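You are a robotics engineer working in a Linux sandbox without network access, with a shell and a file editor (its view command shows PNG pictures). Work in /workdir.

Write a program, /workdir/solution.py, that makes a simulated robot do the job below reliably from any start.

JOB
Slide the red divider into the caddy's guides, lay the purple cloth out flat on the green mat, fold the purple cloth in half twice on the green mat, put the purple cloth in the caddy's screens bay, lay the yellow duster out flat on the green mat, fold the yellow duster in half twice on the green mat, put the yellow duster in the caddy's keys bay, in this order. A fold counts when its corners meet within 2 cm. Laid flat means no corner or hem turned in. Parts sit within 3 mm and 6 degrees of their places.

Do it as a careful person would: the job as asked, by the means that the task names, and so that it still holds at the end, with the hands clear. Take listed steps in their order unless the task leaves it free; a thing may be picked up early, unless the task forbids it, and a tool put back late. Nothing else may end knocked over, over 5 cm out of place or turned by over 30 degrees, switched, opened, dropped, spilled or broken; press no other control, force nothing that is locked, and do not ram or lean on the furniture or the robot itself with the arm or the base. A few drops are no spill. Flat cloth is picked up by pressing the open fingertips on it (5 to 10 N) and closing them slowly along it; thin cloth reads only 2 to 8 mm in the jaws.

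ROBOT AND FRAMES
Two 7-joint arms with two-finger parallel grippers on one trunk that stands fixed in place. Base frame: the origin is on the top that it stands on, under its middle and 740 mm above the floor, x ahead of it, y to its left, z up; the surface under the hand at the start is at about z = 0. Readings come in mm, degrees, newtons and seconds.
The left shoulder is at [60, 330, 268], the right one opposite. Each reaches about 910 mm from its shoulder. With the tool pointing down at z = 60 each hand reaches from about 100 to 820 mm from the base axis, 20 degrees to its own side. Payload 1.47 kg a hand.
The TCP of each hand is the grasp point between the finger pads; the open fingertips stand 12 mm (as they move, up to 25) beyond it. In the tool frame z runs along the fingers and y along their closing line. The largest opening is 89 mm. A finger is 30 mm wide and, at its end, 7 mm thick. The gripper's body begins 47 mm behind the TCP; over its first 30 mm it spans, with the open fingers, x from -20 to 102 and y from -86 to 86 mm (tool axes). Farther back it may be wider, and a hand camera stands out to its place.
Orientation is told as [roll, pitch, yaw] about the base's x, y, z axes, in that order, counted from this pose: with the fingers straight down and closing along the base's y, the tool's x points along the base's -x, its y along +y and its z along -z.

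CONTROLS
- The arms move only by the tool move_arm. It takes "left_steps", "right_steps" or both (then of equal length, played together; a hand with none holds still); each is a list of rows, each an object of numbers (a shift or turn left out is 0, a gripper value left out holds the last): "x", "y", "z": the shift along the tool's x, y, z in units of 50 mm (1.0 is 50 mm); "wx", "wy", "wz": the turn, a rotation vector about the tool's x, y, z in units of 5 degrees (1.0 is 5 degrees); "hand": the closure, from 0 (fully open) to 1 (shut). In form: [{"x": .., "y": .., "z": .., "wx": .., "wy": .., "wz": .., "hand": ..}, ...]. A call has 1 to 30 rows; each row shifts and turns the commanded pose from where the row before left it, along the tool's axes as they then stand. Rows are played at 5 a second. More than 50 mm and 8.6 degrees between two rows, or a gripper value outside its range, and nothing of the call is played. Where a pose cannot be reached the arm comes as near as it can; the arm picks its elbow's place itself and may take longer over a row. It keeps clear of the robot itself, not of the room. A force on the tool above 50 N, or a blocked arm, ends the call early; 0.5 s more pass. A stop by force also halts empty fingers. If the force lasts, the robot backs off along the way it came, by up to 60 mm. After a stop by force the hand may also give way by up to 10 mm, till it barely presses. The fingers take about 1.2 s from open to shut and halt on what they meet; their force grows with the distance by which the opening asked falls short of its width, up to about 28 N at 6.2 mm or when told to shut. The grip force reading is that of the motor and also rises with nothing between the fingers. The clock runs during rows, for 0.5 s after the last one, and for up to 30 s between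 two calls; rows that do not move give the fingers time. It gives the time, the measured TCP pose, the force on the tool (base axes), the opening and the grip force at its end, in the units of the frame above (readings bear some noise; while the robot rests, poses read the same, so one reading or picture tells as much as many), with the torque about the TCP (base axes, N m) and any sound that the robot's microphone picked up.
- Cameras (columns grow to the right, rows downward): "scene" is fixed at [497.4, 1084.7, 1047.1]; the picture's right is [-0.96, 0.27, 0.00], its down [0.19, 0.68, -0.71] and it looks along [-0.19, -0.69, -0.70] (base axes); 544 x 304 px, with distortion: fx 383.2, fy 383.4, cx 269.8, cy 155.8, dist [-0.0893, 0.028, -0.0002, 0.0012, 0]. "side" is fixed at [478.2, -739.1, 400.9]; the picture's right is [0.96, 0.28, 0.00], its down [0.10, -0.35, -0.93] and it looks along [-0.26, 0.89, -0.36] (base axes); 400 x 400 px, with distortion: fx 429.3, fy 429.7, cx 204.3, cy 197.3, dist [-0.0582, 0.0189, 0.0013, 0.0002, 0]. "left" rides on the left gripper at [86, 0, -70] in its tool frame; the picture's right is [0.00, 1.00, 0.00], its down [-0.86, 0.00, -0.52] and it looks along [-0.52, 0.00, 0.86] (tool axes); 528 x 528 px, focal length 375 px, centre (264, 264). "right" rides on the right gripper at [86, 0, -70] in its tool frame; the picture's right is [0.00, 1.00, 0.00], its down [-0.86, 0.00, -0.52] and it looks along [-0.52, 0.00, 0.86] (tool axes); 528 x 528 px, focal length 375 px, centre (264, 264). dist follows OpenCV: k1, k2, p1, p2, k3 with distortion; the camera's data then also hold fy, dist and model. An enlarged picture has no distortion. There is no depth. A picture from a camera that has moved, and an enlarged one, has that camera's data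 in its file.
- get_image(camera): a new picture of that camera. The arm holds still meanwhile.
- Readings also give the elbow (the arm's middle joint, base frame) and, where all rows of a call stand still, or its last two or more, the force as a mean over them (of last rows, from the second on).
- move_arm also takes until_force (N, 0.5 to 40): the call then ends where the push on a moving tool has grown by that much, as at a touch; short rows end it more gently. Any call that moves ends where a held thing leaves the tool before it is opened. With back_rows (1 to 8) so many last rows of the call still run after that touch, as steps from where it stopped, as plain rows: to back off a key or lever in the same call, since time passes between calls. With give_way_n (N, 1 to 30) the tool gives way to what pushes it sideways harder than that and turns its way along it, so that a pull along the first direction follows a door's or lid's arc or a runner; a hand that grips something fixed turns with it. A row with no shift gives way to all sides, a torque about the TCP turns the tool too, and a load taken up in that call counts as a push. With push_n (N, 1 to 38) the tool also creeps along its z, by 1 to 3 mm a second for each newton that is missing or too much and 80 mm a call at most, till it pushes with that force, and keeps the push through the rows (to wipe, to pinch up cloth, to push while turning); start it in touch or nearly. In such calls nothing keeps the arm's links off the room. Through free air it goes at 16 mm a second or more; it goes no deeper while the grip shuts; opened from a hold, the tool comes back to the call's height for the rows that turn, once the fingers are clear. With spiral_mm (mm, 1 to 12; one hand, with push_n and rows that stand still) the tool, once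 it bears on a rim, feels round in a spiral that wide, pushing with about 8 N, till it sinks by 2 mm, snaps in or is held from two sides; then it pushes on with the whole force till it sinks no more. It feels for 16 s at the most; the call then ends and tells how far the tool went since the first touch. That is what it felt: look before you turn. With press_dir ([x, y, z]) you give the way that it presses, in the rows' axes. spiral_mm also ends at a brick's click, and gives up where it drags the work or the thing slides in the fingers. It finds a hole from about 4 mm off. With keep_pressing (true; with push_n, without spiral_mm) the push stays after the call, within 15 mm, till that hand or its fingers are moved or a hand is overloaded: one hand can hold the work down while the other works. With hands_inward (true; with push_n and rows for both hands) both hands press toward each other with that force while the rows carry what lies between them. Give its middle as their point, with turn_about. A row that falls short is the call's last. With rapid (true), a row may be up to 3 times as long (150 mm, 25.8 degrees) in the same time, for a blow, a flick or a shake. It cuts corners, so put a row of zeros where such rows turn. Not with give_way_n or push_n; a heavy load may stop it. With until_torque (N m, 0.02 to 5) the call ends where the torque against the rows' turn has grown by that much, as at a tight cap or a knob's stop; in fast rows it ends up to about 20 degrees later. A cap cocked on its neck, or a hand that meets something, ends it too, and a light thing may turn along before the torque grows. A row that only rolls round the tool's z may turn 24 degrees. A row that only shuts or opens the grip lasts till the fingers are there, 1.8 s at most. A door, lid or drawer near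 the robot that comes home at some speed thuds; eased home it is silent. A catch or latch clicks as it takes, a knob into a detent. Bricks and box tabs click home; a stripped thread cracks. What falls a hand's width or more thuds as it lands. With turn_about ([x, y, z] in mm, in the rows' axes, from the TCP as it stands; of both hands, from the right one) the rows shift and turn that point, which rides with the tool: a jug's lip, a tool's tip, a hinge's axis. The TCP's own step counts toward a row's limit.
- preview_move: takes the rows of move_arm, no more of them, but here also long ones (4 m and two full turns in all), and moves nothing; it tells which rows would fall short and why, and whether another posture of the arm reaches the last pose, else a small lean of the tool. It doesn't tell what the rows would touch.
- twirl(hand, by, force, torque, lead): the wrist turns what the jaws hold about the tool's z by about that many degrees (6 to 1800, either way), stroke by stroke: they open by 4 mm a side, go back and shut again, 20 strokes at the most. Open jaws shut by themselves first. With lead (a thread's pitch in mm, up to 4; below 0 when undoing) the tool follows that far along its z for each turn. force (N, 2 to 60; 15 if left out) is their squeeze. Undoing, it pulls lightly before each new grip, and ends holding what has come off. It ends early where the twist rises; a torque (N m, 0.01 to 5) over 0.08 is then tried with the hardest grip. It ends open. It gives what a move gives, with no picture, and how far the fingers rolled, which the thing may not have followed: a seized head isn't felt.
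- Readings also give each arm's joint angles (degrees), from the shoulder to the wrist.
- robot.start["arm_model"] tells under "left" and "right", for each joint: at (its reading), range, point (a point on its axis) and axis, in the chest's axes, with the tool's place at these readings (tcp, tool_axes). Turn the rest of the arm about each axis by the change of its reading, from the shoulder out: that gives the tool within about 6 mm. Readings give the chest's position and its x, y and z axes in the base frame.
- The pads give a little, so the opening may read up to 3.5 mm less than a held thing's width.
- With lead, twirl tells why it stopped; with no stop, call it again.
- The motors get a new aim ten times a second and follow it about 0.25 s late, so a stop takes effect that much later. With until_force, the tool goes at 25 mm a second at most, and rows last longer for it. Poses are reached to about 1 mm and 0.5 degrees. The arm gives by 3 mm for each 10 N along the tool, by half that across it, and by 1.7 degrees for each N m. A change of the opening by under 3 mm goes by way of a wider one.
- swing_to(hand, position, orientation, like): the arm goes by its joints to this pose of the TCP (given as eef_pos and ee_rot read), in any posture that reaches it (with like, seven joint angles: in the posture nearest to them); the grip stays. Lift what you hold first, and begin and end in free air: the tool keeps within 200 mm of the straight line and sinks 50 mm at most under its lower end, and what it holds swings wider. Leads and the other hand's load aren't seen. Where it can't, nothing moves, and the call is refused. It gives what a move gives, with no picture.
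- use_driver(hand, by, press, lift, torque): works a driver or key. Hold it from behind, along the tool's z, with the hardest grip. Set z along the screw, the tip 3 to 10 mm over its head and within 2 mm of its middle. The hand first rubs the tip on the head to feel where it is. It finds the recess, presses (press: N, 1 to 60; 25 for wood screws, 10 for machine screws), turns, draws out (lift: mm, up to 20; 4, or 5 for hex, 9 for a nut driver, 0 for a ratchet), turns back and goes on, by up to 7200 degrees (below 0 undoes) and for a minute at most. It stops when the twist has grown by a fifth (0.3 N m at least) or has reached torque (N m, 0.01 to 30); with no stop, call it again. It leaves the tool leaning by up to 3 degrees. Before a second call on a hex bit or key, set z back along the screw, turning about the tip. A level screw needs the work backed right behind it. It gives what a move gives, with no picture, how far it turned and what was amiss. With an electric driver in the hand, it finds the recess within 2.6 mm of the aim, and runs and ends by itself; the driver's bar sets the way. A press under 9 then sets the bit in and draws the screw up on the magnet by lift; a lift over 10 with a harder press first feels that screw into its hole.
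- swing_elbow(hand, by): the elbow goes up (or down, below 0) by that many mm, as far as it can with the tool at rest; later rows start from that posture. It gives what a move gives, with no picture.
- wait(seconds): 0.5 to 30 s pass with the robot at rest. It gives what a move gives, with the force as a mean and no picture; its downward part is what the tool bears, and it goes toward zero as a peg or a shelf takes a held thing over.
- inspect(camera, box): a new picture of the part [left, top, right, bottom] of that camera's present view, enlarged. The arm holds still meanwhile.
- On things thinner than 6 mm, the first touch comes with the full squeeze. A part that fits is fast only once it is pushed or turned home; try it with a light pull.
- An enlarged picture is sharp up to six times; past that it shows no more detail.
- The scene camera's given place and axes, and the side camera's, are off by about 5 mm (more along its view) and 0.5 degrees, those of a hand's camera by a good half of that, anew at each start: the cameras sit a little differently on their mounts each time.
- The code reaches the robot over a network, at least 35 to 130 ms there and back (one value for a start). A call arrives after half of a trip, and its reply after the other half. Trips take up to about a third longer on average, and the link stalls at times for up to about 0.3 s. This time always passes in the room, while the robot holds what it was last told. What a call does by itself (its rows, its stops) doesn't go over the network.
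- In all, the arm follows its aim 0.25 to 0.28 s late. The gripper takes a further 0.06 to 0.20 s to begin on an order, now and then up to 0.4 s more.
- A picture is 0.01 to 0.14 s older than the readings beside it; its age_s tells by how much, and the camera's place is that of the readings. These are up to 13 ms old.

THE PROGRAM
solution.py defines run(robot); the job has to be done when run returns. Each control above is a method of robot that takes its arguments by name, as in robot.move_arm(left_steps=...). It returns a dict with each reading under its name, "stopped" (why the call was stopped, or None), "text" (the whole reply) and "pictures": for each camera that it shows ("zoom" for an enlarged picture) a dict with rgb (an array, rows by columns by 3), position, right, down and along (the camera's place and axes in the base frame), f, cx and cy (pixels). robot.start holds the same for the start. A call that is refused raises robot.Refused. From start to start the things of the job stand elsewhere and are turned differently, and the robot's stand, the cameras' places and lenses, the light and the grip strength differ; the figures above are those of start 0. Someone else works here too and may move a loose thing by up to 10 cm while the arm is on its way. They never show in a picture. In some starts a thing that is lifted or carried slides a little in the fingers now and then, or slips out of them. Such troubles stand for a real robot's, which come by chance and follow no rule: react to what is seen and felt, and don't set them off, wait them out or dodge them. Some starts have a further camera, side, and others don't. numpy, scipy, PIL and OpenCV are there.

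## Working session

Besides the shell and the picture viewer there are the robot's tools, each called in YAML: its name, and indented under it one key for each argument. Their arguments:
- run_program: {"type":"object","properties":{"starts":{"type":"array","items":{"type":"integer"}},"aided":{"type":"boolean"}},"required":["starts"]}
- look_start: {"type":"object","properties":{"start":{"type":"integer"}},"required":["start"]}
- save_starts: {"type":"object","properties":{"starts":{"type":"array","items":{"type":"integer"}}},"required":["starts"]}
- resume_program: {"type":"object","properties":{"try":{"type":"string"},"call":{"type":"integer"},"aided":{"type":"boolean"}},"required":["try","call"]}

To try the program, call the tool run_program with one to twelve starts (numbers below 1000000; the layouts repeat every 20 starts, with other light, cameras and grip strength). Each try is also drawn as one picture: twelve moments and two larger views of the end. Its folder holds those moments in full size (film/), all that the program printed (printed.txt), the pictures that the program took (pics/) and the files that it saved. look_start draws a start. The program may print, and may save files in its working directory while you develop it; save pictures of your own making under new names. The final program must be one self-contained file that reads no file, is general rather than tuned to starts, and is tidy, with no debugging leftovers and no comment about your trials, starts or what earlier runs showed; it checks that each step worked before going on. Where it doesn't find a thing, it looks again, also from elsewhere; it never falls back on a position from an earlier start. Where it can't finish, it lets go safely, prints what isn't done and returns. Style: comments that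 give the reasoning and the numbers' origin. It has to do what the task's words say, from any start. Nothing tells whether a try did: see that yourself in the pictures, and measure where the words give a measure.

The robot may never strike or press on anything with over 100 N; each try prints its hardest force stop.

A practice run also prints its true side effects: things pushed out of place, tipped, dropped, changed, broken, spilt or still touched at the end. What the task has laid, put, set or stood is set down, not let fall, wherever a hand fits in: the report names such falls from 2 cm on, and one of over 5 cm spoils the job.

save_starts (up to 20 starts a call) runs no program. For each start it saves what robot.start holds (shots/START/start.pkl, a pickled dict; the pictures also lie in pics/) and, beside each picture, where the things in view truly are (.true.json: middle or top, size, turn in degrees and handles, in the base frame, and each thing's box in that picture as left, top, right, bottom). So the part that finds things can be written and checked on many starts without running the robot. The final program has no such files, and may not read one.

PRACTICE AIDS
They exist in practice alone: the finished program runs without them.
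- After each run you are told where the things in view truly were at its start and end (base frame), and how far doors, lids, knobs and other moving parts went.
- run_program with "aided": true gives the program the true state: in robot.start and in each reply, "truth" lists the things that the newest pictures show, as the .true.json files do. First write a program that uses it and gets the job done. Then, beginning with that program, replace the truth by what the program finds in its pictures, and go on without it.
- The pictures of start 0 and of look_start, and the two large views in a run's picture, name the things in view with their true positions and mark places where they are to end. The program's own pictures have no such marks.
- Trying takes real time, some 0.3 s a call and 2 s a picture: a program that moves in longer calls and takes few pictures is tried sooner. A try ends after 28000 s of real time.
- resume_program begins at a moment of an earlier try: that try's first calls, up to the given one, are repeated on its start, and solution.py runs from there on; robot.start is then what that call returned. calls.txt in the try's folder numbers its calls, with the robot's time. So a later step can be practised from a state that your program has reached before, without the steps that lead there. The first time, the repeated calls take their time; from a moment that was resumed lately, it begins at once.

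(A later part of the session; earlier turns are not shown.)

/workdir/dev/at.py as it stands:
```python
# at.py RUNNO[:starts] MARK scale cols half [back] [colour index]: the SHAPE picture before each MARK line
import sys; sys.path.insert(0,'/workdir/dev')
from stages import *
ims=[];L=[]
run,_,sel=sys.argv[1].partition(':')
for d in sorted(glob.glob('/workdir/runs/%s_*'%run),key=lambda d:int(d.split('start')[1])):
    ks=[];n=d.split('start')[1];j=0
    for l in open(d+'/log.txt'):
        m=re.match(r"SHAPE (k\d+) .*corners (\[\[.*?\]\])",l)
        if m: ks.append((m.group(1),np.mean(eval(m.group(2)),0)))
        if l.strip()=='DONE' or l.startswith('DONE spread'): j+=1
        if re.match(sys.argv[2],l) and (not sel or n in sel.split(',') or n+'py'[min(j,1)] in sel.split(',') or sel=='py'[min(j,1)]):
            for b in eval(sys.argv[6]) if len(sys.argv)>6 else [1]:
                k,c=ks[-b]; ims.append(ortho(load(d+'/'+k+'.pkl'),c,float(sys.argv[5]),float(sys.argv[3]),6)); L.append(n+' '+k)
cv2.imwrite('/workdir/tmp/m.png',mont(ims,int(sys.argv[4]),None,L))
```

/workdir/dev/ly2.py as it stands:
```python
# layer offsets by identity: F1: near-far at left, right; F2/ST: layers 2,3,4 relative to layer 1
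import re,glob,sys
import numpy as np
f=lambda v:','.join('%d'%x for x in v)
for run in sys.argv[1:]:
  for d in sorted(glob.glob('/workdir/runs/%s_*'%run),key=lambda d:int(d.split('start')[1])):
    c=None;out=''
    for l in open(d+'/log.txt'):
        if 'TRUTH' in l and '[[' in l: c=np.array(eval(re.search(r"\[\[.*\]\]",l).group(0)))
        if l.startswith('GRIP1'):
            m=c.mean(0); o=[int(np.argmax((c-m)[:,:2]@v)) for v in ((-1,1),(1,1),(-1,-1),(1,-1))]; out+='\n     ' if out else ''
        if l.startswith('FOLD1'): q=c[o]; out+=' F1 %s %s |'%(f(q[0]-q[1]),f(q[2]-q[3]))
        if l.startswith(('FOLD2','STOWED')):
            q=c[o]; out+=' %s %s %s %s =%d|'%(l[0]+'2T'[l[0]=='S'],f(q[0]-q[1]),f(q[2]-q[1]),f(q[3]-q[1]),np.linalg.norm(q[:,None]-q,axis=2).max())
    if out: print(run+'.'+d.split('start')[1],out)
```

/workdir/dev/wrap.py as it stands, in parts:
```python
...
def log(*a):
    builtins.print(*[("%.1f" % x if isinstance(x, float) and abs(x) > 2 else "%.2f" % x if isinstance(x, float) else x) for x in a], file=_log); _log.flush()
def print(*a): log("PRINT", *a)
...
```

run_program:
  starts: [20,21,22,23,24,25,26,27,28,29,30,31]
  aided: true

```text
start 20: the program ran to its end; ended at 403 s after 184 calls; force stops 1, the hardest at 50 N; side effects: none; picture: runs/069_start20/film.png
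truly, at the start (base frame, mm): red divider middle [303.0, -27.0, 34.0], turned -1.0 degrees; purple cloth middle [249.0, 497.0, 20.0], its own corners [[263.0, 506.0, 1.0], [242.0, 410.0, 1.0], [243.0, 420.0, 2.0], [193.0, 580.0, 1.0]], 21% lying open; green mat top [320.0, 190.0, 2.0], turned 90.0 degrees; caddy's screens bay top [240.0, -165.0, 4.0], turned -90.0 degrees; yellow duster middle [456.0, 494.0, 20.0], its own corners [[497.0, 484.0, 1.0], [463.0, 382.0, 1.0], [393.0, 466.0, 38.0], [493.0, 584.0, 1.0]], 28% lying open; caddy's keys bay top [420.0, -165.0, 4.0], turned -90.0 degrees; divider stand middle [303.0, -27.0, 11.0], turned -1.0 degrees; cleaning caddy middle [330.0, -165.0, 23.0], turned -90.0 degrees
truly, at the end (base frame, mm): red divider middle [330.0, -166.0, 33.0], turned 90.0 degrees; purple cloth middle [242.0, -170.0, 9.0], its own corners [[185.0, -103.0, 6.0], [197.0, -96.0, 16.0], [187.0, -108.0, 13.0], [187.0, -108.0, 5.0]], 25% lying open; green mat top [320.0, 190.0, 2.0], turned 90.0 degrees; caddy's screens bay top [240.0, -165.0, 4.0], turned -90.0 degrees; yellow duster middle [456.0, 494.0, 20.0], its own corners [[497.0, 484.0, 1.0], [463.0, 382.0, 1.0], [393.0, 466.0, 38.0], [493.0, 584.0, 1.0]], 28% lying open; caddy's keys bay top [420.0, -165.0, 4.0], turned -90.0 degrees; cleaning caddy middle [330.0, -165.0, 23.0], turned -90.0 degrees; divider stand middle [303.0, -27.0, 11.0], turned -1.0 degrees; lead plug middle [260.0, -408.0, 7.0], turned 0.0 degrees; lead plug middle [296.0, -428.0, 7.0], turned 0.0 degrees; lead plug middle [188.0, -398.0, 7.0], turned 0.0 degrees; lead plug middle [224.0, -448.0, 7.0], turned 0.0 degrees

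start 21: the program ran to its end; ended at 1003 s after 424 calls; force stops 0; side effects: none; picture: runs/069_start21/film.png
truly, at the start (base frame, mm): red divider middle [203.0, -25.0, 34.0], turned -8.0 degrees; purple cloth middle [248.0, 497.0, 20.0], its own corners [[263.0, 506.0, 1.0], [242.0, 410.0, 1.0], [242.0, 420.0, 2.0], [193.0, 580.0, 1.0]], 21% lying open; green mat top [320.0, 190.0, 2.0], turned 90.0 degrees; caddy's screens bay top [240.0, -165.0, 4.0], turned -90.0 degrees; yellow duster middle [456.0, 494.0, 20.0], its own corners [[497.0, 484.0, 1.0], [463.0, 382.0, 1.0], [393.0, 466.0, 38.0], [493.0, 584.0, 1.0]], 28% lying open; caddy's keys bay top [420.0, -165.0, 4.0], turned -90.0 degrees; cleaning caddy middle [330.0, -165.0, 23.0], turned -90.0 degrees; divider stand middle [203.0, -25.0, 11.0], turned -8.0 degrees
truly, at the end (base frame, mm): red divider middle [330.0, -164.0, 33.0], turned 90.0 degrees; purple cloth middle [248.0, 497.0, 20.0], its own corners [[263.0, 506.0, 1.0], [242.0, 410.0, 1.0], [242.0, 420.0, 2.0], [193.0, 580.0, 1.0]], 21% lying open; green mat top [320.0, 190.0, 2.0], turned 90.0 degrees; caddy's screens bay top [240.0, -164.0, 4.0], turned -90.0 degrees; yellow duster middle [328.0, 248.0, 8.0], its own corners [[270.0, 371.0, 5.0], [446.0, 190.0, 22.0], [451.0, 232.0, 5.0], [257.0, 358.0, 23.0]], 42% lying open; caddy's keys bay top [420.0, -164.0, 4.0], turned -90.0 degrees; divider stand middle [203.0, -25.0, 11.0], turned -8.0 degrees

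start 22: the program ran to its end; ended at 678 s after 298 calls; force stops 0; side effects: none; picture: runs/069_start22/film.png
truly, at the start (base frame, mm): red divider middle [270.0, -32.0, 34.0], turned -4.0 degrees; purple cloth middle [248.0, 497.0, 20.0], its own corners [[263.0, 506.0, 1.0], [242.0, 410.0, 1.0], [242.0, 420.0, 2.0], [193.0, 580.0, 1.0]], 21% lying open; green mat top [320.0, 190.0, 2.0], turned 90.0 degrees; caddy's screens bay top [240.0, -165.0, 4.0], turned -90.0 degrees; yellow duster middle [456.0, 494.0, 20.0], its own corners [[497.0, 484.0, 1.0], [463.0, 382.0, 1.0], [393.0, 466.0, 38.0], [493.0, 584.0, 1.0]], 28% lying open; caddy's keys bay top [420.0, -165.0, 4.0], turned -90.0 degrees; divider stand middle [270.0, -32.0, 11.0], turned -4.0 degrees; cleaning caddy middle [330.0, -165.0, 23.0], turned -90.0 degrees
truly, at the end (base frame, mm): red divider middle [329.0, -164.0, 33.0], turned 90.0 degrees; purple cloth middle [248.0, 497.0, 20.0], its own corners [[263.0, 506.0, 1.0], [242.0, 410.0, 1.0], [242.0, 420.0, 2.0], [193.0, 580.0, 1.0]], 21% lying open; green mat top [320.0, 190.0, 2.0], turned 90.0 degrees; caddy's screens bay top [239.0, -164.0, 4.0], turned -90.0 degrees; yellow duster middle [302.0, 274.0, 12.0], its own corners [[281.0, 247.0, 23.0], [377.0, 240.0, 17.0], [342.0, 153.0, 11.0], [283.0, 192.0, 23.0]], 32% lying open; caddy's keys bay top [419.0, -165.0, 4.0], turned -90.0 degrees; divider stand middle [270.0, -35.0, 11.0], turned -4.0 degrees

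start 23: the program ran to its end; ended at 1009 s after 439 calls; force stops 0; side effects: none; picture: runs/069_start23/film.png
truly, at the start (base frame, mm): red divider middle [307.0, -29.0, 34.0], turned 1.0 degrees; purple cloth middle [248.0, 497.0, 20.0], its own corners [[263.0, 506.0, 1.0], [242.0, 410.0, 1.0], [242.0, 420.0, 2.0], [193.0, 580.0, 1.0]], 21% lying open; green mat top [320.0, 190.0, 2.0], turned 90.0 degrees; caddy's screens bay top [240.0, -165.0, 4.0], turned -90.0 degrees; yellow duster middle [456.0, 494.0, 20.0], its own corners [[497.0, 484.0, 1.0], [463.0, 382.0, 1.0], [393.0, 466.0, 38.0], [493.0, 584.0, 1.0]], 28% lying open; caddy's keys bay top [420.0, -165.0, 4.0], turned -90.0 degrees; divider stand middle [307.0, -29.0, 11.0], turned 1.0 degrees; cleaning caddy middle [330.0, -165.0, 23.0], turned -90.0 degrees
truly, at the end (base frame, mm): red divider middle [330.0, -165.0, 33.0], turned 90.0 degrees; purple cloth middle [248.0, 497.0, 20.0], its own corners [[263.0, 506.0, 1.0], [242.0, 410.0, 1.0], [242.0, 420.0, 2.0], [193.0, 580.0, 1.0]], 21% lying open; green mat top [320.0, 190.0, 2.0], turned 90.0 degrees; caddy's screens bay top [240.0, -165.0, 4.0], turned -90.0 degrees; yellow duster middle [339.0, 199.0, 9.0], its own corners [[257.0, 354.0, 19.0], [397.0, 158.0, 16.0], [427.0, 81.0, 5.0], [394.0, 153.0, 10.0]], 34% lying open; caddy's keys bay top [420.0, -164.0, 4.0], turned -90.0 degrees; divider stand middle [307.0, -29.0, 11.0], turned 1.0 degrees

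start 24: the program ran to its end; ended at 767 s after 313 calls; force stops 0; side effects: none; picture: runs/069_start24/film.png
truly, at the start (base frame, mm): red divider middle [227.0, -31.0, 34.0], turned 3.0 degrees; purple cloth middle [248.0, 497.0, 20.0], its own corners [[263.0, 506.0, 1.0], [242.0, 410.0, 1.0], [242.0, 420.0, 2.0], [193.0, 580.0, 1.0]], 21% lying open; green mat top [320.0, 190.0, 2.0], turned 90.0 degrees; caddy's screens bay top [240.0, -165.0, 4.0], turned -90.0 degrees; yellow duster middle [456.0, 494.0, 20.0], its own corners [[497.0, 484.0, 1.0], [463.0, 382.0, 1.0], [393.0, 466.0, 38.0], [493.0, 584.0, 1.0]], 28% lying open; caddy's keys bay top [420.0, -165.0, 4.0], turned -90.0 degrees; divider stand middle [227.0, -31.0, 11.0], turned 3.0 degrees; cleaning caddy middle [330.0, -165.0, 23.0], turned -90.0 degrees
truly, at the end (base frame, mm): red divider middle [329.0, -165.0, 33.0], turned 90.0 degrees; purple cloth middle [231.0, -162.0, 8.0], its own corners [[173.0, -103.0, 17.0], [179.0, -109.0, 23.0], [166.0, -107.0, 5.0], [171.0, -103.0, 9.0]], 26% lying open; green mat top [320.0, 190.0, 2.0], turned 90.0 degrees; caddy's screens bay top [240.0, -165.0, 4.0], turned -90.0 degrees; yellow duster middle [456.0, 494.0, 20.0], its own corners [[497.0, 484.0, 1.0], [463.0, 382.0, 1.0], [393.0, 466.0, 38.0], [493.0, 584.0, 1.0]], 28% lying open; caddy's keys bay top [420.0, -165.0, 4.0], turned -90.0 degrees; cleaning caddy middle [330.0, -165.0, 23.0], turned -90.0 degrees; divider stand middle [227.0, -31.0, 11.0], turned 3.0 degrees; lead plug middle [260.0, -408.0, 7.0], turned 0.0 degrees; lead plug middle [296.0, -428.0, 7.0], turned 0.0 degrees; lead plug middle [188.0, -398.0, 7.0], turned 0.0 degrees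; lead plug middle [152.0, -458.0, 7.0], turned 0.0 degrees

start 25: the program ran to its end; ended at 402 s after 175 calls; force stops 1, the hardest at 50 N; side effects: none; picture: runs/069_start25/film.png
truly, at the start (base frame, mm): red divider middle [286.0, -30.0, 34.0], turned -1.0 degrees; purple cloth middle [249.0, 497.0, 20.0], its own corners [[263.0, 506.0, 1.0], [242.0, 410.0, 1.0], [243.0, 420.0, 2.0], [193.0, 580.0, 1.0]], 21% lying open; green mat top [320.0, 190.0, 2.0], turned 90.0 degrees; caddy's screens bay top [240.0, -165.0, 4.0], turned -90.0 degrees; yellow duster middle [456.0, 494.0, 20.0], its own corners [[497.0, 484.0, 1.0], [463.0, 382.0, 1.0], [393.0, 466.0, 38.0], [493.0, 584.0, 1.0]], 28% lying open; caddy's keys bay top [420.0, -165.0, 4.0], turned -90.0 degrees; divider stand middle [286.0, -30.0, 11.0], turned -1.0 degrees; cleaning caddy middle [330.0, -165.0, 23.0], turned -90.0 degrees
truly, at the end (base frame, mm): red divider middle [330.0, -165.0, 33.0], turned 90.0 degrees; purple cloth middle [249.0, 497.0, 20.0], its own corners [[263.0, 506.0, 1.0], [242.0, 410.0, 1.0], [243.0, 420.0, 2.0], [193.0, 580.0, 1.0]], 21% lying open; green mat top [320.0, 190.0, 2.0], turned 90.0 degrees; caddy's screens bay top [240.0, -165.0, 4.0], turned -90.0 degrees; yellow duster middle [416.0, -170.0, 7.0], its own corners [[353.0, -109.0, 9.0], [356.0, -111.0, 5.0], [356.0, -120.0, 21.0], [359.0, -106.0, 11.0]], 26% lying open; caddy's keys bay top [420.0, -165.0, 4.0], turned -90.0 degrees; cleaning caddy middle [330.0, -165.0, 23.0], turned -90.0 degrees; divider stand middle [286.0, -31.0, 11.0], turned -1.0 degrees; lead plug middle [260.0, -408.0, 7.0], turned 0.0 degrees; lead plug middle [296.0, -428.0,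 7.0], turned 0.0 degrees; lead plug middle [188.0, -398.0, 7.0], turned 0.0 degrees; lead plug middle [224.0, -448.0, 7.0], turned 0.0 degrees

start 26: the program ran to its end; ended at 829 s after 356 calls; force stops 0; side effects: none; picture: runs/069_start26/film.png
truly, at the start (base frame, mm): red divider middle [260.0, -25.0, 34.0], turned -7.0 degrees; purple cloth middle [249.0, 497.0, 20.0], its own corners [[263.0, 506.0, 1.0], [242.0, 410.0, 1.0], [243.0, 420.0, 2.0], [193.0, 580.0, 1.0]], 21% lying open; green mat top [320.0, 190.0, 2.0], turned 90.0 degrees; caddy's screens bay top [240.0, -165.0, 4.0], turned -90.0 degrees; yellow duster middle [456.0, 494.0, 20.0], its own corners [[497.0, 484.0, 1.0], [463.0, 382.0, 1.0], [393.0, 466.0, 38.0], [493.0, 584.0, 1.0]], 28% lying open; caddy's keys bay top [420.0, -165.0, 4.0], turned -90.0 degrees; divider stand middle [260.0, -25.0, 11.0], turned -7.0 degrees; cleaning caddy middle [330.0, -165.0, 23.0], turned -90.0 degrees
truly, at the end (base frame, mm): red divider middle [330.0, -165.0, 33.0], turned 90.0 degrees; purple cloth middle [346.0, 272.0, 15.0], its own corners [[470.0, 171.0, 13.0], [380.0, 177.0, 6.0], [243.0, 302.0, 35.0], [319.0, 237.0, 3.0]], 33% lying open; green mat top [320.0, 190.0, 2.0], turned 90.0 degrees; caddy's screens bay top [241.0, -166.0, 4.0], turned -90.0 degrees; yellow duster middle [456.0, 494.0, 20.0], its own corners [[497.0, 484.0, 1.0], [463.0, 382.0, 1.0], [393.0, 466.0, 38.0], [493.0, 584.0, 1.0]], 28% lying open; caddy's keys bay top [421.0, -165.0, 4.0], turned -90.0 degrees; cleaning caddy middle [331.0, -165.0, 23.0], turned -90.0 degrees; divider stand middle [260.0, -25.0, 11.0], turned -7.0 degrees; lead plug middle [260.0, -408.0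, 7.0], turned 0.0 degrees; lead plug middle [296.0, -428.0, 7.0], turned 0.0 degrees; lead plug middle [188.0, -398.0, 7.0], turned 0.0 degrees; lead plug middle [224.0, -448.0, 7.0], turned 0.0 degrees

start 27: the program ran to its end; ended at 381 s after 174 calls; force stops 0; side effects: none; picture: runs/069_start27/film.png
truly, at the start (base frame, mm): red divider middle [314.0, -27.0, 34.0], turned -2.0 degrees; purple cloth middle [248.0, 497.0, 20.0], its own corners [[263.0, 506.0, 1.0], [242.0, 410.0, 1.0], [242.0, 420.0, 2.0], [193.0, 580.0, 1.0]], 21% lying open; green mat top [320.0, 190.0, 2.0], turned 90.0 degrees; caddy's screens bay top [240.0, -165.0, 4.0], turned -90.0 degrees; yellow duster middle [456.0, 494.0, 20.0], its own corners [[497.0, 484.0, 1.0], [463.0, 382.0, 1.0], [393.0, 466.0, 38.0], [493.0, 584.0, 1.0]], 28% lying open; caddy's keys bay top [420.0, -165.0, 4.0], turned -90.0 degrees; divider stand middle [314.0, -27.0, 11.0], turned -2.0 degrees; cleaning caddy middle [330.0, -165.0, 23.0], turned -90.0 degrees
truly, at the end (base frame, mm): red divider middle [330.0, -165.0, 33.0], turned 90.0 degrees; purple cloth middle [248.0, 497.0, 20.0], its own corners [[263.0, 506.0, 1.0], [242.0, 410.0, 1.0], [242.0, 420.0, 2.0], [193.0, 580.0, 1.0]], 21% lying open; green mat top [320.0, 190.0, 2.0], turned 90.0 degrees; caddy's screens bay top [240.0, -165.0, 4.0], turned -90.0 degrees; yellow duster middle [410.0, -163.0, 7.0], its own corners [[349.0, -104.0, 7.0], [355.0, -107.0, 5.0], [345.0, -105.0, 16.0], [349.0, -102.0, 12.0]], 26% lying open; caddy's keys bay top [420.0, -165.0, 4.0], turned -90.0 degrees; cleaning caddy middle [330.0, -165.0, 23.0], turned -90.0 degrees; divider stand middle [314.0, -27.0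, 11.0], turned -2.0 degrees; lead plug middle [260.0, -408.0, 7.0], turned 0.0 degrees; lead plug middle [296.0, -428.0, 7.0], turned 0.0 degrees; lead plug middle [188.0, -398.0, 7.0], turned 0.0 degrees; lead plug middle [224.0, -448.0, 7.0], turned 0.0 degrees

start 28: the program ran to its end; ended at 961 s after 396 calls; force stops 0; side effects: none; picture: runs/069_start28/film.png
truly, at the start (base frame, mm): red divider middle [296.0, -26.0, 34.0], turned -4.0 degrees; purple cloth middle [248.0, 497.0, 20.0], its own corners [[263.0, 506.0, 1.0], [242.0, 410.0, 1.0], [242.0, 420.0, 2.0], [193.0, 580.0, 1.0]], 21% lying open; green mat top [320.0, 190.0, 2.0], turned 90.0 degrees; caddy's screens bay top [240.0, -165.0, 4.0], turned -90.0 degrees; yellow duster middle [456.0, 494.0, 20.0], its own corners [[497.0, 484.0, 1.0], [463.0, 382.0, 1.0], [393.0, 466.0, 38.0], [493.0, 584.0, 1.0]], 28% lying open; caddy's keys bay top [420.0, -165.0, 4.0], turned -90.0 degrees; divider stand middle [296.0, -26.0, 11.0], turned -4.0 degrees; cleaning caddy middle [330.0, -165.0, 23.0], turned -90.0 degrees
truly, at the end (base frame, mm): red divider middle [329.0, -165.0, 33.0], turned 89.0 degrees; purple cloth middle [236.0, -160.0, 8.0], its own corners [[166.0, -109.0, 10.0], [201.0, -119.0, 7.0], [173.0, -114.0, 20.0], [167.0, -109.0, 6.0]], 25% lying open; green mat top [320.0, 190.0, 2.0], turned 90.0 degrees; caddy's screens bay top [239.0, -165.0, 4.0], turned -90.0 degrees; yellow duster middle [456.0, 494.0, 20.0], its own corners [[497.0, 484.0, 1.0], [463.0, 382.0, 1.0], [393.0, 466.0, 38.0], [493.0, 584.0, 1.0]], 28% lying open; caddy's keys bay top [419.0, -165.0, 4.0], turned -90.0 degrees; cleaning caddy middle [329.0, -165.0,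 23.0], turned -90.0 degrees; divider stand middle [296.0, -26.0, 11.0], turned -4.0 degrees; lead plug middle [260.0, -408.0, 7.0], turned 0.0 degrees; lead plug middle [296.0, -428.0, 7.0], turned 0.0 degrees; lead plug middle [188.0, -398.0, 7.0], turned 0.0 degrees; lead plug middle [224.0, -448.0, 7.0], turned 0.0 degrees

start 29: the program ran to its end; ended at 1081 s after 443 calls; force stops 0; side effects: none; picture: runs/069_start29/film.png
truly, at the start (base frame, mm): red divider middle [292.0, -31.0, 34.0], turned 5.0 degrees; purple cloth middle [249.0, 497.0, 20.0], its own corners [[263.0, 506.0, 1.0], [242.0, 410.0, 1.0], [243.0, 420.0, 2.0], [193.0, 580.0, 1.0]], 21% lying open; green mat top [320.0, 190.0, 2.0], turned 90.0 degrees; caddy's screens bay top [240.0, -165.0, 4.0], turned -90.0 degrees; yellow duster middle [456.0, 494.0, 20.0], its own corners [[497.0, 484.0, 1.0], [463.0, 382.0, 1.0], [393.0, 466.0, 38.0], [493.0, 584.0, 1.0]], 28% lying open; caddy's keys bay top [420.0, -165.0, 4.0], turned -90.0 degrees; divider stand middle [292.0, -31.0, 11.0], turned 5.0 degrees; cleaning caddy middle [330.0, -165.0, 23.0], turned -90.0 degrees
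truly, at the end (base frame, mm): red divider middle [329.0, -165.0, 33.0], turned 90.0 degrees; purple cloth middle [249.0, 497.0, 20.0], its own corners [[263.0, 506.0, 1.0], [242.0, 410.0, 1.0], [243.0, 420.0, 2.0], [193.0, 580.0, 1.0]], 21% lying open; green mat top [320.0, 190.0, 2.0], turned 90.0 degrees; caddy's screens bay top [240.0, -165.0, 4.0], turned -90.0 degrees; yellow duster middle [362.0, 208.0, 10.0], its own corners [[409.0, 212.0, 4.0], [266.0, 358.0, 10.0], [438.0, 177.0, 5.0], [393.0, 81.0, 3.0]], 50% lying open; caddy's keys bay top [420.0, -165.0, 4.0], turned -90.0 degrees; divider stand middle [292.0, -31.0, 11.0], turned 4.0 degrees

start 30: the program ran to its end; ended at 370 s after 164 calls; force stops 0; side effects: none; picture: runs/069_start30/film.png
truly, at the start (base frame, mm): red divider middle [285.0, -29.0, 34.0], turned -6.0 degrees; purple cloth middle [248.0, 497.0, 20.0], its own corners [[263.0, 506.0, 1.0], [242.0, 410.0, 1.0], [242.0, 420.0, 2.0], [193.0, 580.0, 1.0]], 21% lying open; green mat top [320.0, 190.0, 2.0], turned 90.0 degrees; caddy's screens bay top [240.0, -165.0, 4.0], turned -90.0 degrees; yellow duster middle [456.0, 494.0, 20.0], its own corners [[497.0, 484.0, 1.0], [463.0, 382.0, 1.0], [393.0, 466.0, 38.0], [493.0, 584.0, 1.0]], 28% lying open; caddy's keys bay top [420.0, -165.0, 4.0], turned -90.0 degrees; divider stand middle [285.0, -29.0, 11.0], turned -6.0 degrees; cleaning caddy middle [330.0, -165.0, 23.0], turned -90.0 degrees
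truly, at the end (base frame, mm): red divider middle [331.0, -165.0, 33.0], turned 90.0 degrees; purple cloth middle [248.0, 497.0, 20.0], its own corners [[263.0, 506.0, 1.0], [242.0, 410.0, 1.0], [242.0, 420.0, 2.0], [193.0, 580.0, 1.0]], 21% lying open; green mat top [320.0, 190.0, 2.0], turned 90.0 degrees; caddy's screens bay top [240.0, -165.0, 4.0], turned -90.0 degrees; yellow duster middle [418.0, -168.0, 7.0], its own corners [[360.0, -103.0, 11.0], [362.0, -109.0, 5.0], [355.0, -117.0, 18.0], [362.0, -104.0, 18.0]], 26% lying open; caddy's keys bay top [420.0, -165.0, 4.0], turned -90.0 degrees; cleaning caddy middle [330.0, -165.0, 23.0], turned -90.0 degrees; divider stand middle [285.0, -28.0, 11.0], turned -6.0 degrees; lead plug middle [260.0, -408.0, 7.0], turned 0.0 degrees; lead plug middle [296.0, -428.0, 7.0], turned 0.0 degrees; lead plug middle [188.0, -398.0, 7.0], turned 0.0 degrees; lead plug middle [224.0, -448.0, 7.0], turned 0.0 degrees

start 31: the program ran to its end; ended at 939 s after 384 calls; force stops 0; side effects: none; picture: runs/069_start31/film.png
truly, at the start (base frame, mm): red divider middle [230.0, -26.0, 34.0], turned -6.0 degrees; purple cloth middle [249.0, 497.0, 20.0], its own corners [[263.0, 506.0, 1.0], [242.0, 410.0, 1.0], [243.0, 420.0, 2.0], [193.0, 580.0, 1.0]], 21% lying open; green mat top [320.0, 190.0, 2.0], turned 90.0 degrees; caddy's screens bay top [240.0, -165.0, 4.0], turned -90.0 degrees; yellow duster middle [456.0, 494.0, 20.0], its own corners [[497.0, 484.0, 1.0], [463.0, 382.0, 1.0], [393.0, 466.0, 38.0], [493.0, 584.0, 1.0]], 28% lying open; caddy's keys bay top [420.0, -165.0, 4.0], turned -90.0 degrees; divider stand middle [230.0, -26.0, 11.0], turned -6.0 degrees; cleaning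 caddy middle [330.0, -165.0, 23.0], turned -90.0 degrees
truly, at the end (base frame, mm): red divider middle [331.0, -165.0, 33.0], turned 90.0 degrees; purple cloth middle [249.0, 497.0, 20.0], its own corners [[263.0, 506.0, 1.0], [242.0, 410.0, 1.0], [243.0, 420.0, 2.0], [193.0, 580.0, 1.0]], 21% lying open; green mat top [320.0, 190.0, 2.0], turned 90.0 degrees; caddy's screens bay top [241.0, -165.0, 4.0], turned -90.0 degrees; yellow duster middle [378.0, 116.0, 16.0], its own corners [[325.0, 141.0, 19.0], [246.0, 148.0, 3.0], [323.0, 144.0, 6.0], [433.0, 79.0, 3.0]], 31% lying open; caddy's keys bay top [421.0, -165.0, 4.0], turned -90.0 degrees; cleaning caddy middle [331.0, -165.0, 23.0], turned -90.0 degrees; divider stand middle [230.0, -26.0, 11.0], turned -6.0 degrees; lead plug middle [260.0, -408.0, 7.0], turned 0.0 degrees; lead plug middle [296.0, -428.0, 7.0], turned 0.0 degrees; lead plug middle [188.0, -398.0, 7.0], turned 0.0 degrees; lead plug middle [224.0, -448.0, 7.0], turned 0.0 degrees
```

```bash
cd /workdir && python3 dev/sum.py 069; python3 dev/ly2.py 069; grep -h -B2 'above\|50 N' runs/069_start2[05]/log.txt | cut -c1-330
```

```text
20 C s p p p ('reject2', 1) D S335 part S214 S221 tug FLAT !#119 x S211 F1:5 over 1.00 0.00 miss2,2 i F1:11 over 0 0 miss7,4 lack14 i i i F2:13 m13 (69) ST:19 m22 out-14 | T796
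21 C s p ('rejectS', 1) D !#67 S331 part S198 S211 tug i i FLAT !#118 S208 F1:6 over 4.0 0.00 miss5,7 i F1:13 over 3.0 0.00 miss8,4 lack19 i i i F2:11 m11 (68) ST:26 m37 out-9 AGAIN shake D S335 part S239 !#227 S237 D !#237 !#238 S335 part S230 !#269 S259 D S335 part S235 S216 S195 i i i i i i FLAT S208 F1:11 over 0.00 1.00 miss5,3 lack20 i i i F2:13 m8 (26) ST:16 m7 out-18 AGAIN shake EXC T1924
22 C s p p ('rejectF', 1) D S328 part S208 S221 tug i FLAT S212 F1:10 over 5.0 4.0 miss2,2 lack19 i i i F2:17 m18 AGAIN shake S223 i i i !#191 S203 i i i FLAT S209 F1:6 over 0.00 3.0 miss4,2 lack15 i i i F2:12 m13 F2:20 m25 (151) ST:172 m171 out56 AGAIN shake EXC T1336
23 C s p ('rejectS', 1) D !#73 S323 part S206 S214 tug i i FLAT S212 F1:16 over 5.0 3.0 miss3,2 lack14 i i i F2:13 m8 (78) ST:26 m23 out-18 AGAIN shake D S335 part S231 S228 tug i i i tug i i S217 i i i i i tug i i S210 i i i FLAT S209 F1:3 over 3.0 4.0 miss3,2 lack15 i i i F2:7 m12 F2:15 m11 (12) ST:10 m13 out-20 AGAIN shake EXC T1842
24 C s p ('lead4', 15) ('share4', 0.5) D S335 part S220 S229 tug i i i FLAT !#125 x S209 F1:4 over 3.0 3.0 miss2,1 lack15 i i i F2:8 m8 (49) ST:19 m23 out-10 AGAIN shake D S335 part S212 S212 S215 i i i FLAT S210 F1:9 over 0 0 miss5,2 lack16 i i i F2:18 m6 (29) ST:22 m9 out-16 | T1550
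25 C s p ('lead4', 15) ('share4', 0.5) D !#68 x S325 part S203 S216 tug i FLAT !#122 x S208 F1:14 over 5.0 0.00 miss6,4 lack20 i i i F2:17 m13 (29) ST:18 m11 out-18 | T856
26 C s p p p p ('reject2', 1) D S335 part S216 S229 tug FLAT S208 F1:2 over 1.00 5.0 miss3,1 i F1:14 over 2.00 0.00 miss5,4 lack15 i i i F2:18 m20 AGAIN shake D S335 part S229 S225 tug i i i tug i i i S209 i i i FLAT S209 F1:8 over 0.00 1.00 miss3,1 lack50 i i i F2:178 m133 AGAIN shake EXC T1488
27 C s p ('reject2', 1) D S317 part S201 S215 tug i FLAT S206 F1:17 over 4.0 2.00 miss5,8 i F1:17 over 4.0 0.00 miss7,6 lack19 i i i F2:23 m13 (34) ST:15 m13 out-16 | T777
28 C s p p p p p ('reject2', 1) D S335 part S218 S231 tug FLAT S208 F1:6 over 0.00 5.0 miss5,1 i F1:17 over 0 0 miss7,4 lack13 i i i F2:8 m14 (50) ST:20 m26 out-21 AGAIN shake D S290 part S199 S187 D S286 part S207 S189 D !#304 x S327 part S200 S227 tug FLAT S211 F1:5 over 3.0 1.00 miss2,1 lack14 i i i F2:29 m7 (42) ST:36 m14 out-14 | T1891
29 C s p ('rejectS', 1) D S323 part S198 S215 tug i FLAT S211 F1:15 over 0.00 2.00 miss5,2 lack15 i i i F2:13 m20 AGAIN shake D S329 part S210 S215 tug i i i D S335 part S214 S209 tug i i i tug i i i !#325 S216 i i i i tug FLAT x S208 F1:26 over -19.0 0.00 F1:13 over 0.00 2.00 miss4,2 lack13 i i i F2:21 m17 (30) ST:16 m11 out-21 AGAIN shake EXC T1873
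30 C s p ('lead4', 15) ('share4', 0.5) D S332 part S206 S217 tug i FLAT S211 F1:21 over 5.0 3.0 miss3,2 lack13 i i i F2:10 m12 (32) ST:16 m15 out-20 | T755
31 C s p ('rejectS', 1) D x S329 part S210 S219 tug i FLAT S212 F1:13 over 4.0 0.00 miss4,3 lack18 i i i F2:13 m12 (41) ST:36 m51 out-9 AGAIN shake D S310 part S243 !#220 S267 D S249 S250 D S255 part S198 S233 S205 i i i i i i FLAT S207 F1:11 over 2.00 0.00 miss10,3 i F1:14 over 0 0 miss13,7 i F1:23 over 0 0 miss17,9 AGAIN shake !#383 EXC T1817
069.20  F1 1,3,0 -1,3,4 | F1 3,1,0 -9,7,3 | F2 2,4,0 -3,11,7 -3,2,4 =13| ST -2,5,1 10,12,11 0,0,8 =19|
069.21  F1 -2,4,5 -3,2,2 | F1 -4,3,5 -2,-2,13 | F2 -1,4,2 -3,2,4 -5,-5,8 =11| ST -2,3,4 -18,-14,-3 -19,-17,4 =26|
      F1 5,-1,9 -3,-7,8 | F2 0,1,1 3,5,6 2,-1,13 =13| ST 3,6,-2 5,9,4 7,2,14 =16|
069.22  F1 0,7,8 1,1,9 | F2 -1,7,0 4,16,5 2,5,8 =17|
      F1 -6,-1,-1 1,5,1 | F2 -2,2,2 -6,-1,11 -6,-4,10 =12| F2 3,17,0 -1,14,15 -4,8,11 =20| ST 55,70,20 71,70,34 -56,-45,12 =172|
069.23  F1 1,1,16 1,2,7 | F2 -2,5,3 -3,4,7 -4,-3,13 =13| ST -2,3,4 -4,2,10 -13,-18,14 =26|
      F1 2,1,3 -2,3,0 | F2 5,3,2 3,6,4 2,1,5 =7| F2 5,11,3 3,14,6 4,13,8 =15| ST -5,3,3 -1,6,6 0,4,10 =10|
069.24  F1 -1,4,0 -2,3,1 | F2 0,5,0 0,5,5 -2,2,8 =8| ST 1,9,0 -10,-2,3 -11,-4,9 =19|
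      F1 1,-3,9 3,-3,3 | F2 2,-2,6 6,1,11 7,-5,16 =18| ST 5,4,4 7,4,12 13,-2,18 =22|
069.25  F1 1,6,13 -3,4,9 | F2 1,7,2 8,13,3 9,7,13 =17| ST -3,2,4 3,5,6 0,-9,16 =18|
069.26  F1 -1,1,1 0,2,1 | F1 -6,-8,0 -3,-10,10 | F2 -3,-3,0 4,13,6 -1,0,5 =18|
      F1 1,2,0 -1,3,8 | F2 1,5,0 3,32,0 -3,-146,1 =178|
069.27  F1 1,6,16 3,4,-1 | F1 2,6,16 1,-16,8 | F2 1,9,1 13,19,3 8,14,6 =23| ST -6,3,2 -6,5,7 -10,2,11 =15|
069.28  F1 1,4,0 -3,6,1 | F1 1,3,0 -9,-4,14 | F2 0,3,0 -3,7,4 -4,-1,5 =8| ST 1,9,0 3,10,5 -7,-8,6 =20|
      F1 -1,3,5 -1,2,5 | F2 1,4,5 26,2,3 -1,-7,12 =29| ST -1,0,4 34,-10,1 6,-5,14 =36|
069.29  F1 2,4,15 -1,4,2 | F2 1,10,4 -4,8,4 -6,-2,5 =13|
      F1 26,2,-3 -6,-8,-3 | F1 3,-8,-2 2,-9,10 | F2 -1,-6,0 -3,10,0 -5,-11,5 =21| ST 2,-4,1 2,9,6 3,-7,7 =16|
069.30  F1 2,4,21 -3,3,1 | F2 -1,6,6 -2,5,9 -5,-1,9 =10| ST -2,6,6 0,5,13 -7,-8,13 =16|
069.31  F1 -5,1,13 0,1,3 | F2 1,12,4 5,11,5 2,6,11 =13| ST -10,-7,9 26,0,6 12,-12,9 =36|
      F1 2,-8,-4 7,-4,8 | F1 1,-12,-5 1,-13,6 | F1 1,-12,-5 3,-17,16 |
  mv#117 11 t=251.3 T=432 l [316.  266.1  27.8 -86.4  -0.2  -0.1] e[-0.5  0.6 -4.2] F[-0.9  0.6  8. ] o10.0 r [ 333.2   63.8   28.5 -265.8   -0.1   -0.1] e[ 1.9  0.3 -3.5] F[-1.3 -1.5  7.8] o13.0 {'push_n': 8}  
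  mv#118 4 t=258.4 T=451 l [315.5 266.5  27.5 -86.3   0.6   0. ] e[-1.   1.  -0.3] F[-1.1  0.6  6.3] o0.1 r [ 332.8   63.8   28.  -265.6   -0.2   -0.2] e[ 1.5  0.3 -0.5] F[-0.6 -0.7  6. ] o1.9 {'push_n': 6}  
  mv#119 3 t=259.2 T=453 l [315.4 266.6  27.3 -86.4   0.5   0. ] e[ -1.1   1.1 -12.2] F[-2.4  2.2 16.1] o0.1 r [ 332.7   63.9   28.2 -265.6   -0.2   -0.1] e[  1.4   0.4 -11.8] F[-0.4  0.2  1.2] o1.9  STOP stopped in row 1 (left hand): the force on the tool passed its limit at 50 N (the readings are from after the stop); the comm
--
  mv#120 11 t=274.9 T=524 l [326.2 280.2  28.4 -93.4  -0.1  -0.1] e[ 1.7 -0.4 -3.6] F[-1.7  0.2  8.2] o12.3 r [ 313.1   78.4   28.6 -272.2   -0.2   -0.2] e[-0.3  1.4 -3.4] F[-1.2 -1.5  7.4] o11.7 {'push_n': 8}  
  mv#121 4 t=277.5 T=531 l [324.7 280.5  28.3 -93.3   0.2  -0.2] e[ 0.2 -0.1 -0.1] F[-0.6  0.2  6.5] o0.0 r [ 314.1   77.9   28.1 -272.4   -0.1    0. ] e[ 0.7  0.9 -0.5] F[ 0.  -0.   5.9] o1.6 {'push_n': 6}  
  mv#122 3 t=278.3 T=534 l [325.  280.4  27.7 -93.3   0.2  -0.2] e[  0.5  -0.2 -12.6] F[0.5 0.2 1.9] o0.0 r [ 313.9   77.7   28.2 -272.4   -0.1    0. ] e[  0.5   0.7 -11.9] F[ 0.  -0.9  2.3] o1.6  STOP stopped in row 1 (left hand): the force on the tool passed its limit at 50 N (the readings are from after the stop); the command
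```

```bash
cd /workdir && grep -H 'passed its limit' runs/06[0-9]_*/log.txt | sed -E 's/runs.//; s/.log.txt//; s/ l \[.*STOP/ STOP/; s/\(the readings.*//' | cut -c1-170; cat > dev/hg.py <<'EOF'
import re,glob,sys
import numpy as np
f=lambda v:','.join('%d'%x for x in v)
for run in sys.argv[1:]:
  for d in sorted(glob.glob('/workdir/runs/%s_*'%run),key=lambda d:int(d.split('start')[1])):
    opt=''
    for l in open(d+'/log.txt'):
        if l.startswith('OPT'): opt=re.sub(r"[(),']","",l[4:].strip())
        if 'TRUTH' in l and '[[' in l: c=np.array(eval(re.search(r"\[\[.*\]\]",l).group(0)))
        if l.startswith('GRIP1'): m=c.mean(0); o=[int(np.argmax((c-m)[:,:2]@v)) for v in ((-1,1),(1,1),(-1,-1),(1,-1))]; tk=[]
        if l.startswith('TAKE') and 'left' not in l: tk=globals().get('tk',[])+[l.split()[1]+':'+l.split()[-1][:-1]]
        if l.startswith(('FOLD2','STOWED','HANG')):
            q=c[o]; s='%s %s %s =%d'%(f(q[0]-q[1]),f(q[2]-q[1]),f(q[3]-q[1]),np.linalg.norm(q[:,None]-q,axis=2).max())
            if l[0]=='F': F=s
            elif l[0]=='H': H=s
            else: print(run+'.'+d.split('start')[1],'PY'[int(c[0,0]>300)],opt[-22:],' '.join(tk),'|',F,'| H',H,'| ST',s)
EOF
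python3 dev/hg.py 069; python3 dev/hg.py 068 | grep -v 'far\|left\|near'; python3 dev/at.py 069 "STOWED" 1.5 5 100
```

```text
063_start0:  mv#111 12 t=260.3 T=497 STOP stopped in row 10 (left hand): the force on the tool passed its limit at 50 N 
068_start6:  mv#84 19 t=215.2 T=422 STOP stopped in row 5 (left hand): the force on the tool passed its limit at 50 N 
069_start20:  mv#119 3 t=259.2 T=453 STOP stopped in row 1 (left hand): the force on the tool passed its limit at 50 N 
069_start25:  mv#122 3 t=278.3 T=534 STOP stopped in row 1 (left hand): the force on the tool passed its limit at 50 N 
069.20 P reject2 1 21.0:3.2 | 2,4,0 -3,11,7 -3,2,4 =13 | H 1,18,-8 6,32,-11 -6,67,19 =69 | ST -2,5,1 10,12,11 0,0,8 =19
069.21 Y rejectS 1 21.0:3.2 | -1,4,2 -3,2,4 -5,-5,8 =11 | H -1,31,-6 -6,50,23 -18,55,36 =68 | ST -2,3,4 -18,-14,-3 -19,-17,4 =26
069.21 Y rejectS 1 21.0:3.3 | 0,1,1 3,5,6 2,-1,13 =13 | H 7,10,-5 2,17,-6 -1,26,1 =26 | ST 3,6,-2 5,9,4 7,2,14 =16
069.22 Y rejectF 1 21.0:2.1 25:6.2 | 3,17,0 -1,14,15 -4,8,11 =20 | H 84,48,-54 60,72,-46 -36,43,39 =151 | ST 55,70,20 71,70,34 -56,-45,12 =172
069.23 Y rejectS 1 21.0:3.3 | -2,5,3 -3,4,7 -4,-3,13 =13 | H -3,26,-8 -7,28,-6 5,74,25 =78 | ST -2,3,4 -4,2,10 -13,-18,14 =26
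069.23 Y rejectS 1 21.0:2.4 25:3.0 | 5,11,3 3,14,6 4,13,8 =15 | H -10,3,1 -7,9,-1 -8,9,3 =12 | ST -5,3,3 -1,6,6 0,4,10 =10
069.24 P lead4 15 share4 0.5 21.0:3.0 | 0,5,0 0,5,5 -2,2,8 =8 | H 1,1,-9 -8,39,8 -7,45,12 =49 | ST 1,9,0 -10,-2,3 -11,-4,9 =19
069.24 P lead4 15 share4 0.5 21.0:3.3 | 2,-2,6 6,1,11 7,-5,16 =18 | H 5,10,-6 9,20,-4 5,29,1 =29 | ST 5,4,4 7,4,12 13,-2,18 =22
069.25 Y lead4 15 share4 0.5 21.0:3.2 | 1,7,2 8,13,3 9,7,13 =17 | H -5,20,-9 1,19,-12 -4,29,-1 =29 | ST -3,2,4 3,5,6 0,-9,16 =18
069.27 Y reject2 1 21.0:2.9 | 1,9,1 13,19,3 8,14,6 =23 | H -6,23,-10 -3,23,-11 -19,29,-1 =34 | ST -6,3,2 -6,5,7 -10,2,11 =15
069.28 P reject2 1 21.0:3.9 | 0,3,0 -3,7,4 -4,-1,5 =8 | H 5,1,-7 -2,21,-10 -17,39,18 =50 | ST 1,9,0 3,10,5 -7,-8,6 =20
069.28 P reject2 1 21.0:3.0 | 1,4,5 26,2,3 -1,-7,12 =29 | H -5,15,5 23,17,13 2,35,24 =42 | ST -1,0,4 34,-10,1 6,-5,14 =36
069.29 Y rejectS 1 21.0:2.8 | -1,-6,0 -3,10,0 -5,-11,5 =21 | H 4,5,6 9,26,-2 6,25,16 =30 | ST 2,-4,1 2,9,6 3,-7,7 =16
069.30 Y lead4 15 share4 0.5 21.0:3.5 | -1,6,6 -2,5,9 -5,-1,9 =10 | H 1,24,-17 1,28,-17 -10,29,1 =32 | ST -2,6,6 0,5,13 -7,-8,13 =16
069.31 Y rejectS 1 21.0:2.9 | 1,12,4 5,11,5 2,6,11 =13 | H -20,15,9 20,24,4 4,28,18 =41 | ST -10,-7,9 26,0,6 12,-12,9 =36
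068.0 Y thick 0.5 15 16 15:1.0 | 1,6,3 4,4,6 0,3,6 =8 | H 59,12,-30 67,8,-27 10,5,1 =72 | ST 58,-28,58 64,-32,40 -2,-2,16 =86
068.1 Y thick 0.33 19 10 19:3.2 | 0,5,3 4,14,1 0,8,10 =14 | H -6,18,-9 -3,20,-10 -7,27,-3 =28 | ST -3,4,2 1,9,2 -3,4,13 =13
068.7 P thick 0.5 15 16 15:2.8 | 1,6,0 -2,-1,2 -2,3,3 =7 | H 2,7,-6 -11,17,4 -15,28,2 =31 | ST 1,5,0 -3,-3,2 -2,1,3 =9
068.8 P thick 0.33 19 10 19:3.2 | 6,4,0 10,9,4 3,5,5 =14 | H -2,2,-2 -7,13,-2 -24,19,25 =39 | ST 1,6,0 -2,6,5 -10,-5,3 =15
```

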